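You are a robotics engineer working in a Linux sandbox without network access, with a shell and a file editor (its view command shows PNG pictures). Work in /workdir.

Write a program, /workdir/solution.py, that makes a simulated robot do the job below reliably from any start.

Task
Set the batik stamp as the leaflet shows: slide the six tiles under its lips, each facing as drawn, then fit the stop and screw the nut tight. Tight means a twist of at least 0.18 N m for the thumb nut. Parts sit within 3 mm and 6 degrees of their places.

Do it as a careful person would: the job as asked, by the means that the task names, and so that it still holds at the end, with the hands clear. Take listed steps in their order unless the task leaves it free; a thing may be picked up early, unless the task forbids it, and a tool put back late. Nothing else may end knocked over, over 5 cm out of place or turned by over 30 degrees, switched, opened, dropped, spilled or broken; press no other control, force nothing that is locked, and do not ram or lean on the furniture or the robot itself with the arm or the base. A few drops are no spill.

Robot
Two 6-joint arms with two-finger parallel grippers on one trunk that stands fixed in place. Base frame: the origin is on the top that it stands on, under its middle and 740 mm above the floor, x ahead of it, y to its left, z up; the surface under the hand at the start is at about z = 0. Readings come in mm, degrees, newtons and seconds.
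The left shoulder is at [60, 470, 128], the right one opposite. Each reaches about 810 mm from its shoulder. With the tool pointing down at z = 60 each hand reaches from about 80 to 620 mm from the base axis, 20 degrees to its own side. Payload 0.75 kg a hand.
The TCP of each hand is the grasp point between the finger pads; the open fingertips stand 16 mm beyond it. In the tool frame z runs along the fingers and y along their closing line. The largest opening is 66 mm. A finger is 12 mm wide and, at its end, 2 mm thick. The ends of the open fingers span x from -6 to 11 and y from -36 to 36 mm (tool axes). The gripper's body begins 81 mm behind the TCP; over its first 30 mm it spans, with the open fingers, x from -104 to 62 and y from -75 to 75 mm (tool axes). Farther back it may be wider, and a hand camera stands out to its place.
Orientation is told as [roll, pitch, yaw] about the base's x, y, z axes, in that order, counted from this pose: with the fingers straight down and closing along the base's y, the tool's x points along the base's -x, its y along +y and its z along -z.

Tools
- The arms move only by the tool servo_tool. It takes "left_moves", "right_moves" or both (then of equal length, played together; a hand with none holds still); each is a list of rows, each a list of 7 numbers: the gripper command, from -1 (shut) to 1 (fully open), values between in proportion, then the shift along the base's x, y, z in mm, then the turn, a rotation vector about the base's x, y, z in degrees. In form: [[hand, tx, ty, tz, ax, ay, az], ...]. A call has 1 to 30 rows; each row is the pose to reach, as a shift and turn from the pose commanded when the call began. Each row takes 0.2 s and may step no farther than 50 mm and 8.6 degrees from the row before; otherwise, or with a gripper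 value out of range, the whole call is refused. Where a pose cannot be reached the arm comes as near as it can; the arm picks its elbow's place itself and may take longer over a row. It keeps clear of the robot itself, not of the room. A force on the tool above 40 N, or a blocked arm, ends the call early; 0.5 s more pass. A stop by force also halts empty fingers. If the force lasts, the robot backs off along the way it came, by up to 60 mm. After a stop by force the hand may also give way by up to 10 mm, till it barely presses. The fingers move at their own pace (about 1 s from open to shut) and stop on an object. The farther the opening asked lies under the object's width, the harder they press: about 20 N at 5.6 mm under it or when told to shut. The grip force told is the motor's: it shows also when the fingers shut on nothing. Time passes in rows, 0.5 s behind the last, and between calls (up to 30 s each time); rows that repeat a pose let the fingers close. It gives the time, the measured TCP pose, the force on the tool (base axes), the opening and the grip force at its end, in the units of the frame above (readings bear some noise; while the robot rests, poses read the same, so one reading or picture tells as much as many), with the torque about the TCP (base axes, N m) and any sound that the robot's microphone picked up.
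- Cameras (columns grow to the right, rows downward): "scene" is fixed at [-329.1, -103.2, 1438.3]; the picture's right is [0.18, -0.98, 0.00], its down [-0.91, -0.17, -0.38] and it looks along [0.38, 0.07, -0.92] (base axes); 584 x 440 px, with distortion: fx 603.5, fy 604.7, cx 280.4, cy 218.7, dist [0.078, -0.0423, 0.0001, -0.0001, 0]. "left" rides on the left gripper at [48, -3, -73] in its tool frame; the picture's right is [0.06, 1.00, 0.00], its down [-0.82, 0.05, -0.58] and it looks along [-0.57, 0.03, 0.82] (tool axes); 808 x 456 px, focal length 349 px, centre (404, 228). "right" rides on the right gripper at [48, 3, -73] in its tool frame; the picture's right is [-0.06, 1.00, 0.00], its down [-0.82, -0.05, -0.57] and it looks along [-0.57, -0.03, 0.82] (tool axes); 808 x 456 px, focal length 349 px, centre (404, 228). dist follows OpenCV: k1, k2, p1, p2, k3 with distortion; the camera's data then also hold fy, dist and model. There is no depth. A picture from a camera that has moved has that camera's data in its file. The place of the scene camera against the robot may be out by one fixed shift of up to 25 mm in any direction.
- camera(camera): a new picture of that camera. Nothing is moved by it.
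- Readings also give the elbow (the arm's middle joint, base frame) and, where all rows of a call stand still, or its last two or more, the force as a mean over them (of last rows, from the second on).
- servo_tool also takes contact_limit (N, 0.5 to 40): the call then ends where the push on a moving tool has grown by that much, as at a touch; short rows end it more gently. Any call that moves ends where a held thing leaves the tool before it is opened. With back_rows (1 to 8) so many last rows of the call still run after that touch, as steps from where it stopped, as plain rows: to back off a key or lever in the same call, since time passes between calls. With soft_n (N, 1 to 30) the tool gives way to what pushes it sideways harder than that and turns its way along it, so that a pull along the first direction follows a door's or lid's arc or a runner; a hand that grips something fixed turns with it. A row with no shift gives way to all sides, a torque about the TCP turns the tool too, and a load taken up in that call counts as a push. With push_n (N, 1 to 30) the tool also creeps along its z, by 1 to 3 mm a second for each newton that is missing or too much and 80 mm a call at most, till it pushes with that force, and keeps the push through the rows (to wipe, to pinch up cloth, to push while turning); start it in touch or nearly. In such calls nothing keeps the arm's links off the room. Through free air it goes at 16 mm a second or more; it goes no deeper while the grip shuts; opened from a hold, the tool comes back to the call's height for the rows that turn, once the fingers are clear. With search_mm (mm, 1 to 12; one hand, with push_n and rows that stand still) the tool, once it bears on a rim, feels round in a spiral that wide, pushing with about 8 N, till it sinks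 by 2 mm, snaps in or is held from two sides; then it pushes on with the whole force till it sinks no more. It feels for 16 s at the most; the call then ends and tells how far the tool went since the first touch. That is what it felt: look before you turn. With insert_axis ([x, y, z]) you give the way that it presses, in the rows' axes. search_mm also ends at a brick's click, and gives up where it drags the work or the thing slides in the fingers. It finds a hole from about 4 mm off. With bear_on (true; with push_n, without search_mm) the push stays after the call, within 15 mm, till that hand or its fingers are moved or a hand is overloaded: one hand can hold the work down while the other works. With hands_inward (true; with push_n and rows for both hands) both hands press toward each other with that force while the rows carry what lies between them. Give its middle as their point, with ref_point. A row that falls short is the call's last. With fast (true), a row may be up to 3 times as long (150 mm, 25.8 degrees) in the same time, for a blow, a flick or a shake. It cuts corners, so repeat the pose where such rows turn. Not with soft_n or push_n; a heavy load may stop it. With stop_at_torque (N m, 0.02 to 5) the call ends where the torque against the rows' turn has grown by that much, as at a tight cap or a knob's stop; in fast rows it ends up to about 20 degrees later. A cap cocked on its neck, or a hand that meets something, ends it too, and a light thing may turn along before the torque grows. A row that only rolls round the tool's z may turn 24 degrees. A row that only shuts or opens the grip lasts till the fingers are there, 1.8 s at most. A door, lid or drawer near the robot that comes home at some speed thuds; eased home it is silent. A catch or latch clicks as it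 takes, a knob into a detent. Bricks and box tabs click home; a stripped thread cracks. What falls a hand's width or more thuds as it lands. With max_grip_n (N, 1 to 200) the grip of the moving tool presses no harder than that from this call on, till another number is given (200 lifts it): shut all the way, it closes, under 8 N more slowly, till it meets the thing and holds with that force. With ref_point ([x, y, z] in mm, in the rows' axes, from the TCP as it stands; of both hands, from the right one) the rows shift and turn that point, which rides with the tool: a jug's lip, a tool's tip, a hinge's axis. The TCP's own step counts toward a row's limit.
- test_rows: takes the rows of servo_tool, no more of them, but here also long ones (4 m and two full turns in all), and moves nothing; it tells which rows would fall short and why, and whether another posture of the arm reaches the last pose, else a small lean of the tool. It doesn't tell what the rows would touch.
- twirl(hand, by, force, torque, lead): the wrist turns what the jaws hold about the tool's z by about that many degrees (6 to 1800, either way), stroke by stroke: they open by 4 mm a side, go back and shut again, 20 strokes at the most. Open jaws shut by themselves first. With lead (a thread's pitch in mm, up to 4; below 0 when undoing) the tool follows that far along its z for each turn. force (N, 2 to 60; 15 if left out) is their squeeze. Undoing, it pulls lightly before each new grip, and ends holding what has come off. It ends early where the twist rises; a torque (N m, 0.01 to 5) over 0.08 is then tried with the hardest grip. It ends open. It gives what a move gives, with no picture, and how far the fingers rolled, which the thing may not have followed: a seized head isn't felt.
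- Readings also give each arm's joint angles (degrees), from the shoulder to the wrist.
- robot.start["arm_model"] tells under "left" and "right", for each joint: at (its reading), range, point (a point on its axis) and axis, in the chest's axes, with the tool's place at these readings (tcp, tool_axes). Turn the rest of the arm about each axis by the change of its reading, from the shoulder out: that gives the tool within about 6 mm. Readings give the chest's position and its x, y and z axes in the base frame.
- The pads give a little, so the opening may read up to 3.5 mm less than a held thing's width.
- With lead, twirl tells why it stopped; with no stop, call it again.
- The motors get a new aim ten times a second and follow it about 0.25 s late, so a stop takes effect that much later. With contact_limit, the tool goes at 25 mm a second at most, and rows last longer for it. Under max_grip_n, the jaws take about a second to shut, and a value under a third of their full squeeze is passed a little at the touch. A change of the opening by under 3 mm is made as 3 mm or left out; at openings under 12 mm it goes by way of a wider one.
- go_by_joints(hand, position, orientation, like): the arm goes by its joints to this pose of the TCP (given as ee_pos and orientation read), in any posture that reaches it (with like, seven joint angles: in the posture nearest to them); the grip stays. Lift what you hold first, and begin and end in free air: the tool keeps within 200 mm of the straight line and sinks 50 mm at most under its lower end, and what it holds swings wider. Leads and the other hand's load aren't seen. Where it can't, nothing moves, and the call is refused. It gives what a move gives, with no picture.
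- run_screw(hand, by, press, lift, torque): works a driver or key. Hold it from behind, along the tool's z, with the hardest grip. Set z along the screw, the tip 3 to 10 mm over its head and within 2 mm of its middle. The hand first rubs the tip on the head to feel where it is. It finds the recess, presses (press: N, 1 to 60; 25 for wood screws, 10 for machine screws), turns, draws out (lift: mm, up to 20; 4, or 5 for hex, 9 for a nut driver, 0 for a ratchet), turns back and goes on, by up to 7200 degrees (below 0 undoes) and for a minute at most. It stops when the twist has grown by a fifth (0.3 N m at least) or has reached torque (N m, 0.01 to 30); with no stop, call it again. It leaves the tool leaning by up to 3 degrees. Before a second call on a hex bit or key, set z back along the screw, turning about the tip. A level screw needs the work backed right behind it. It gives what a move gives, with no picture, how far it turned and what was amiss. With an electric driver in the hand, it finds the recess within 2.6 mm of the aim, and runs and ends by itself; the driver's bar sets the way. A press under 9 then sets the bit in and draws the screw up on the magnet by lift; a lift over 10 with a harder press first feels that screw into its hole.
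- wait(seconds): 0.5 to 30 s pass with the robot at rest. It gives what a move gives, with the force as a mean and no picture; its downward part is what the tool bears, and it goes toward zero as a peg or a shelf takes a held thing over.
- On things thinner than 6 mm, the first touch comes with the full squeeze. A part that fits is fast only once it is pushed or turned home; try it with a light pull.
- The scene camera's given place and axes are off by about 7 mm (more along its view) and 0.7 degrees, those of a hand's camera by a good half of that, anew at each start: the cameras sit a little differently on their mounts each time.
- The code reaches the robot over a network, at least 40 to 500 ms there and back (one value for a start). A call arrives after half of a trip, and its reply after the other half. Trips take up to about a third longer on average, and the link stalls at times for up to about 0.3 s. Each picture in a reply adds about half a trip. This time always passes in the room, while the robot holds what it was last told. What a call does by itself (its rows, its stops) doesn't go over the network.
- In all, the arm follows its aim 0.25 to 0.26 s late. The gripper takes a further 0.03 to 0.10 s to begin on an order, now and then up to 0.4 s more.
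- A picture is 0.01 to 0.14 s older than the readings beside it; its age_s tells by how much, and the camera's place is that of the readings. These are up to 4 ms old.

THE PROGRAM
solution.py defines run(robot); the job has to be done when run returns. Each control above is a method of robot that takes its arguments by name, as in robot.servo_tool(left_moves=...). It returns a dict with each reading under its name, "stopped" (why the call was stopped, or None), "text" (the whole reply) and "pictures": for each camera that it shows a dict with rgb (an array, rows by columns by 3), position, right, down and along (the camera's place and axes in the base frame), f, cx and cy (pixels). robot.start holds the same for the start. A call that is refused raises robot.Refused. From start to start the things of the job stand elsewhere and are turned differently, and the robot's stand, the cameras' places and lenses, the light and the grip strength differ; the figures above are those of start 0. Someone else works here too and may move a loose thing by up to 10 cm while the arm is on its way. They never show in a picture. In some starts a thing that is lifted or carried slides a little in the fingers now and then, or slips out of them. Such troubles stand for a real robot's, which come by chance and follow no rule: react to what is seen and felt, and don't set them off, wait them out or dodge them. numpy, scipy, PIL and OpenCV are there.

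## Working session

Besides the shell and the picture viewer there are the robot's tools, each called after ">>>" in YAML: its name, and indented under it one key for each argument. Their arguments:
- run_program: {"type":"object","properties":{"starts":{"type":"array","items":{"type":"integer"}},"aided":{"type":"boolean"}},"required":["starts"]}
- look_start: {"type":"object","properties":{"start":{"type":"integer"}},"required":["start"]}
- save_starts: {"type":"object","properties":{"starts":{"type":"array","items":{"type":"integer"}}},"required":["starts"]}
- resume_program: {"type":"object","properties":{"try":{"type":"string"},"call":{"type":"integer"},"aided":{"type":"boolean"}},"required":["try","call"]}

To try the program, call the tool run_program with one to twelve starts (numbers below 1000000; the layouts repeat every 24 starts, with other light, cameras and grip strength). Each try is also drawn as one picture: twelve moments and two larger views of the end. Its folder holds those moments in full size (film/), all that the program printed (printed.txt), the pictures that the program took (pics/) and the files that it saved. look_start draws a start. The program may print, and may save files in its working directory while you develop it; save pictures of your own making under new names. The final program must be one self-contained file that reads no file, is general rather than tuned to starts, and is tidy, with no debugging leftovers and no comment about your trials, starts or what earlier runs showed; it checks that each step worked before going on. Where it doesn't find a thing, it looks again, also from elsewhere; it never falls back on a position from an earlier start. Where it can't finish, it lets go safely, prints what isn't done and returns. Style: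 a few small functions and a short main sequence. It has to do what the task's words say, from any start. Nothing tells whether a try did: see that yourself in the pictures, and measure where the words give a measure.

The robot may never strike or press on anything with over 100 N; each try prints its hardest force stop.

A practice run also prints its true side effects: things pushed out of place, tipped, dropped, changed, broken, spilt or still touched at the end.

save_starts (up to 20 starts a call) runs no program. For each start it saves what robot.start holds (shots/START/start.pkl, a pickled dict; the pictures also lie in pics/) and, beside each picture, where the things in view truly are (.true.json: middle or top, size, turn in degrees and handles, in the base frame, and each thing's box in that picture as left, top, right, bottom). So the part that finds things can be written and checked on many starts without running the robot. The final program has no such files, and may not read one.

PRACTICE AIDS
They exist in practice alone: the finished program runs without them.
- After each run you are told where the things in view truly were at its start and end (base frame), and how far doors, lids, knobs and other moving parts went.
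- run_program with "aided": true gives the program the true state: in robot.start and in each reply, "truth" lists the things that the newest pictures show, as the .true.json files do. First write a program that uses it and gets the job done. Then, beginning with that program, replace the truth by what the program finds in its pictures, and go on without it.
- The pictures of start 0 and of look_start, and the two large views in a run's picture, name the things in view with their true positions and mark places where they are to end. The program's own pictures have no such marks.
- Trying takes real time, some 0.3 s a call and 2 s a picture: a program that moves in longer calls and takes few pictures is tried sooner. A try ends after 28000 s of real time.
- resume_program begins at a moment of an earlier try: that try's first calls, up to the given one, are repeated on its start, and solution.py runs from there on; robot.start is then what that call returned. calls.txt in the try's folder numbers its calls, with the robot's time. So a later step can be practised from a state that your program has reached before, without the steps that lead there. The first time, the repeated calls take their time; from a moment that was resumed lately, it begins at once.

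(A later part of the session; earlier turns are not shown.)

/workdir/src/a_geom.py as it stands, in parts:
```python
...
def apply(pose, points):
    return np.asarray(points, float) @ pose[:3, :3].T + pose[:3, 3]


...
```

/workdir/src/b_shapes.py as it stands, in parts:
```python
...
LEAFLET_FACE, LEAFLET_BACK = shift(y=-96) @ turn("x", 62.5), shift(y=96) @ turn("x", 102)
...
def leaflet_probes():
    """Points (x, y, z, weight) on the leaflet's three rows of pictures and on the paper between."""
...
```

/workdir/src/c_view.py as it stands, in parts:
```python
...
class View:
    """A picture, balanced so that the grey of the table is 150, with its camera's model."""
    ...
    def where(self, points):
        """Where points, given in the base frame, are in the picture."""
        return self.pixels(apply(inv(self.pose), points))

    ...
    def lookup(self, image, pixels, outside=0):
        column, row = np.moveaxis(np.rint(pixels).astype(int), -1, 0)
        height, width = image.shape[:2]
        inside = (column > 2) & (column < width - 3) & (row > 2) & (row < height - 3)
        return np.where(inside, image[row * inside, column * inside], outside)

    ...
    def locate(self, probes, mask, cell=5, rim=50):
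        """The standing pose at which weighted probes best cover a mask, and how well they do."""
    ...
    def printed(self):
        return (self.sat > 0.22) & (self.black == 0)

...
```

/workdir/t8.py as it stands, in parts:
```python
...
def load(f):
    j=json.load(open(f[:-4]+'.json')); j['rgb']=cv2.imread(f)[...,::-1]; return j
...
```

```bash
cd /workdir && cat > t35.py <<'E'
from lib import *
from multiprocessing import Pool
import os
def one(d):
    best=None
    for j in sorted(glob.glob(d+'/pics/*.json'))[:26]:
        p=json.load(open(j)); bgr=cv2.imread(j[:-4]+'png'); p['rgb']=bgr[...,::-1]; v=View(p)
        pose,s=v.locate(leaflet_probes(),v.printed())
        if s<0.38: continue
        u,w=np.meshgrid(np.linspace(-90,225,630),np.linspace(105,-5,220))
        P=apply(pose@LEAFLET_FACE,np.dstack([u,w,0*u])); m=v.where(P).astype('f4')
        free=(v.lookup(v.covered,m[50:170,300:600],1)==0).mean()
        area=abs(np.cross(np.r_[m[110,600]-m[110,300],0],np.r_[m[170,450]-m[50,450],0])[2])
        q=area*free**8*s**2
        if best is None or q>best[0]: best=(q,cv2.remap(bgr,m[...,0],m[...,1],cv2.INTER_CUBIC))
    n=int(d.split('start')[1]); im=best[1] if best else np.zeros((220,630,3),'u1')
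    cv2.putText(im,str(n%24),(5,25),0,0.9,(0,0,255),2); return n%24,cv2.resize(im,None,fx=.8,fy=.8)
R=[im for _,im in sorted(Pool(2).map(one,glob.glob('runs/039_*')+glob.glob('runs/040_*')),key=lambda r:r[0])]
cv2.imwrite('v/b.png',np.vstack([np.hstack(R[k:k+3]) for k in range(0,24,3)]))
E
timeout 570 python t35.py; ls -la v/b.png
```

```text
-rw-r--r-- 1 agent agent 2796303 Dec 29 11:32 v/b.png
```

View /workdir/v/b.png

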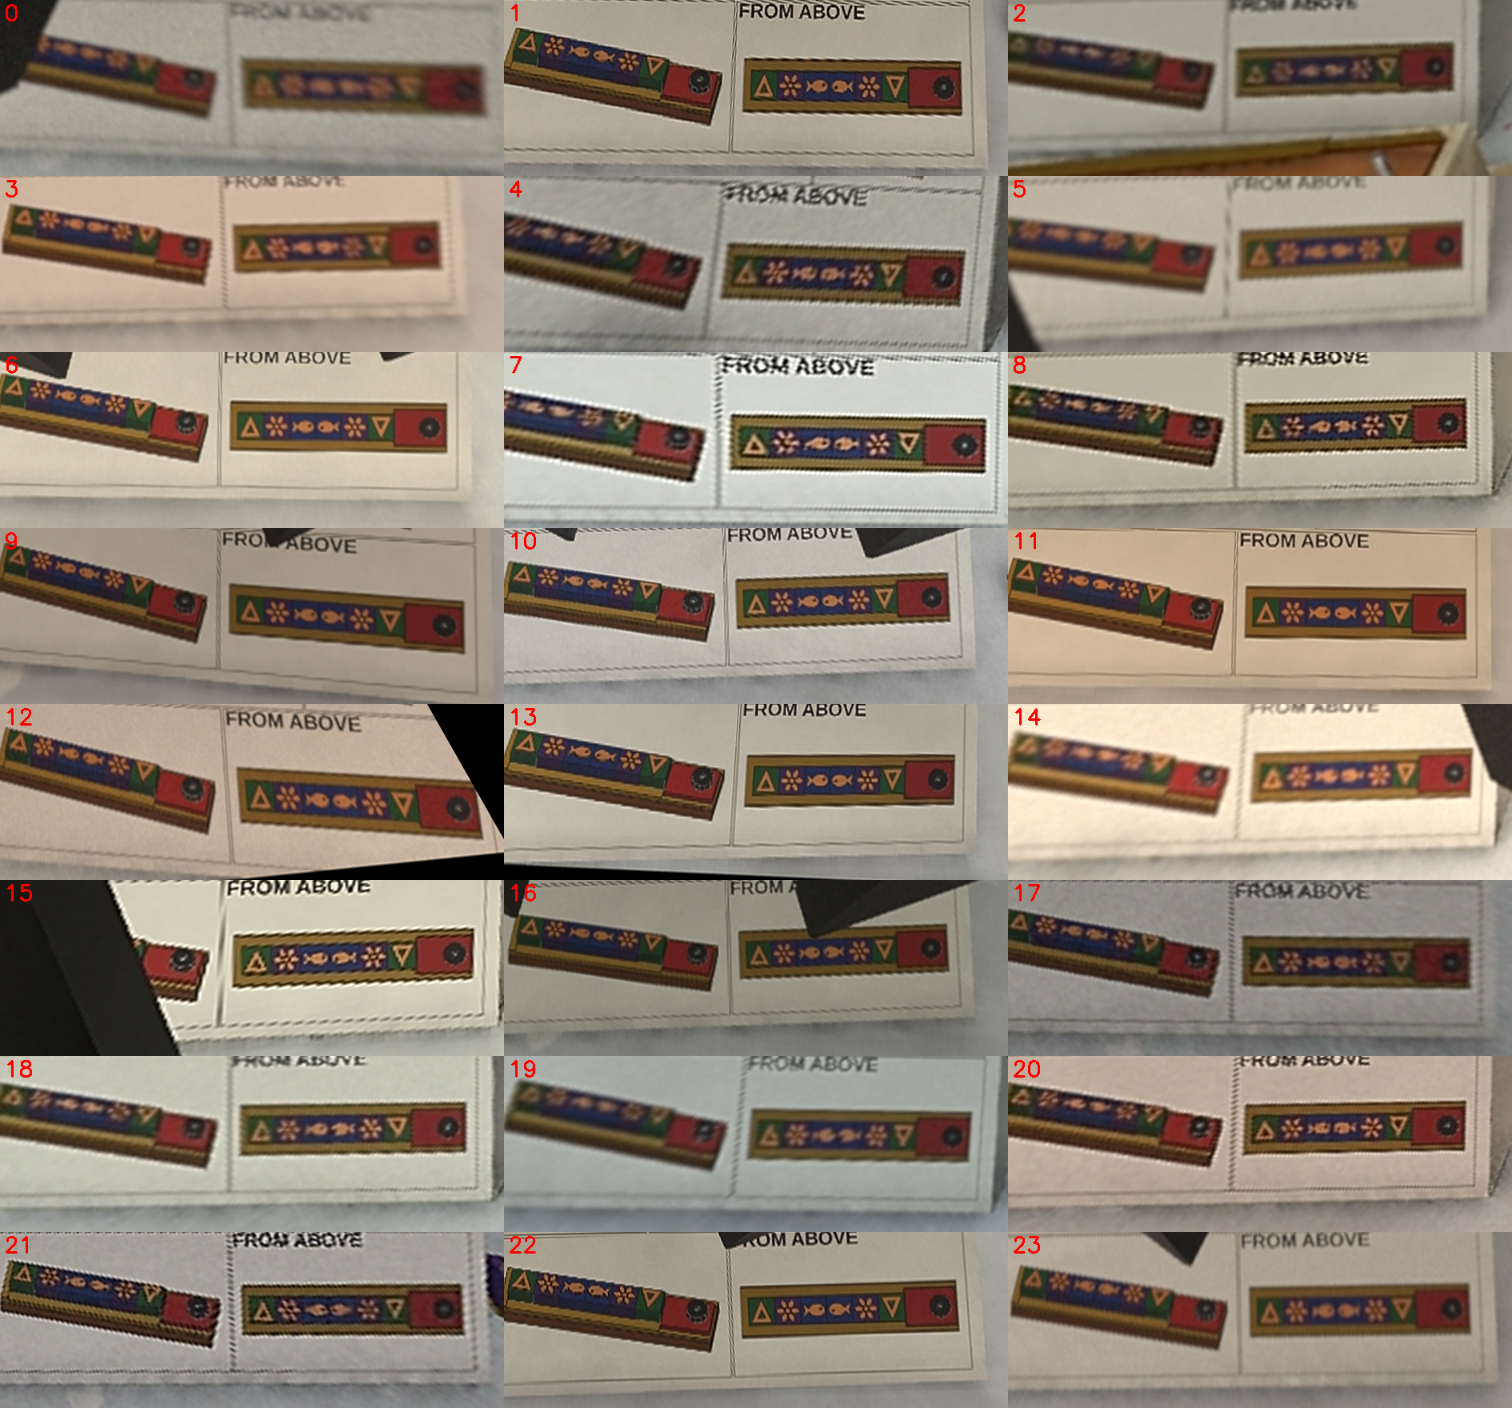

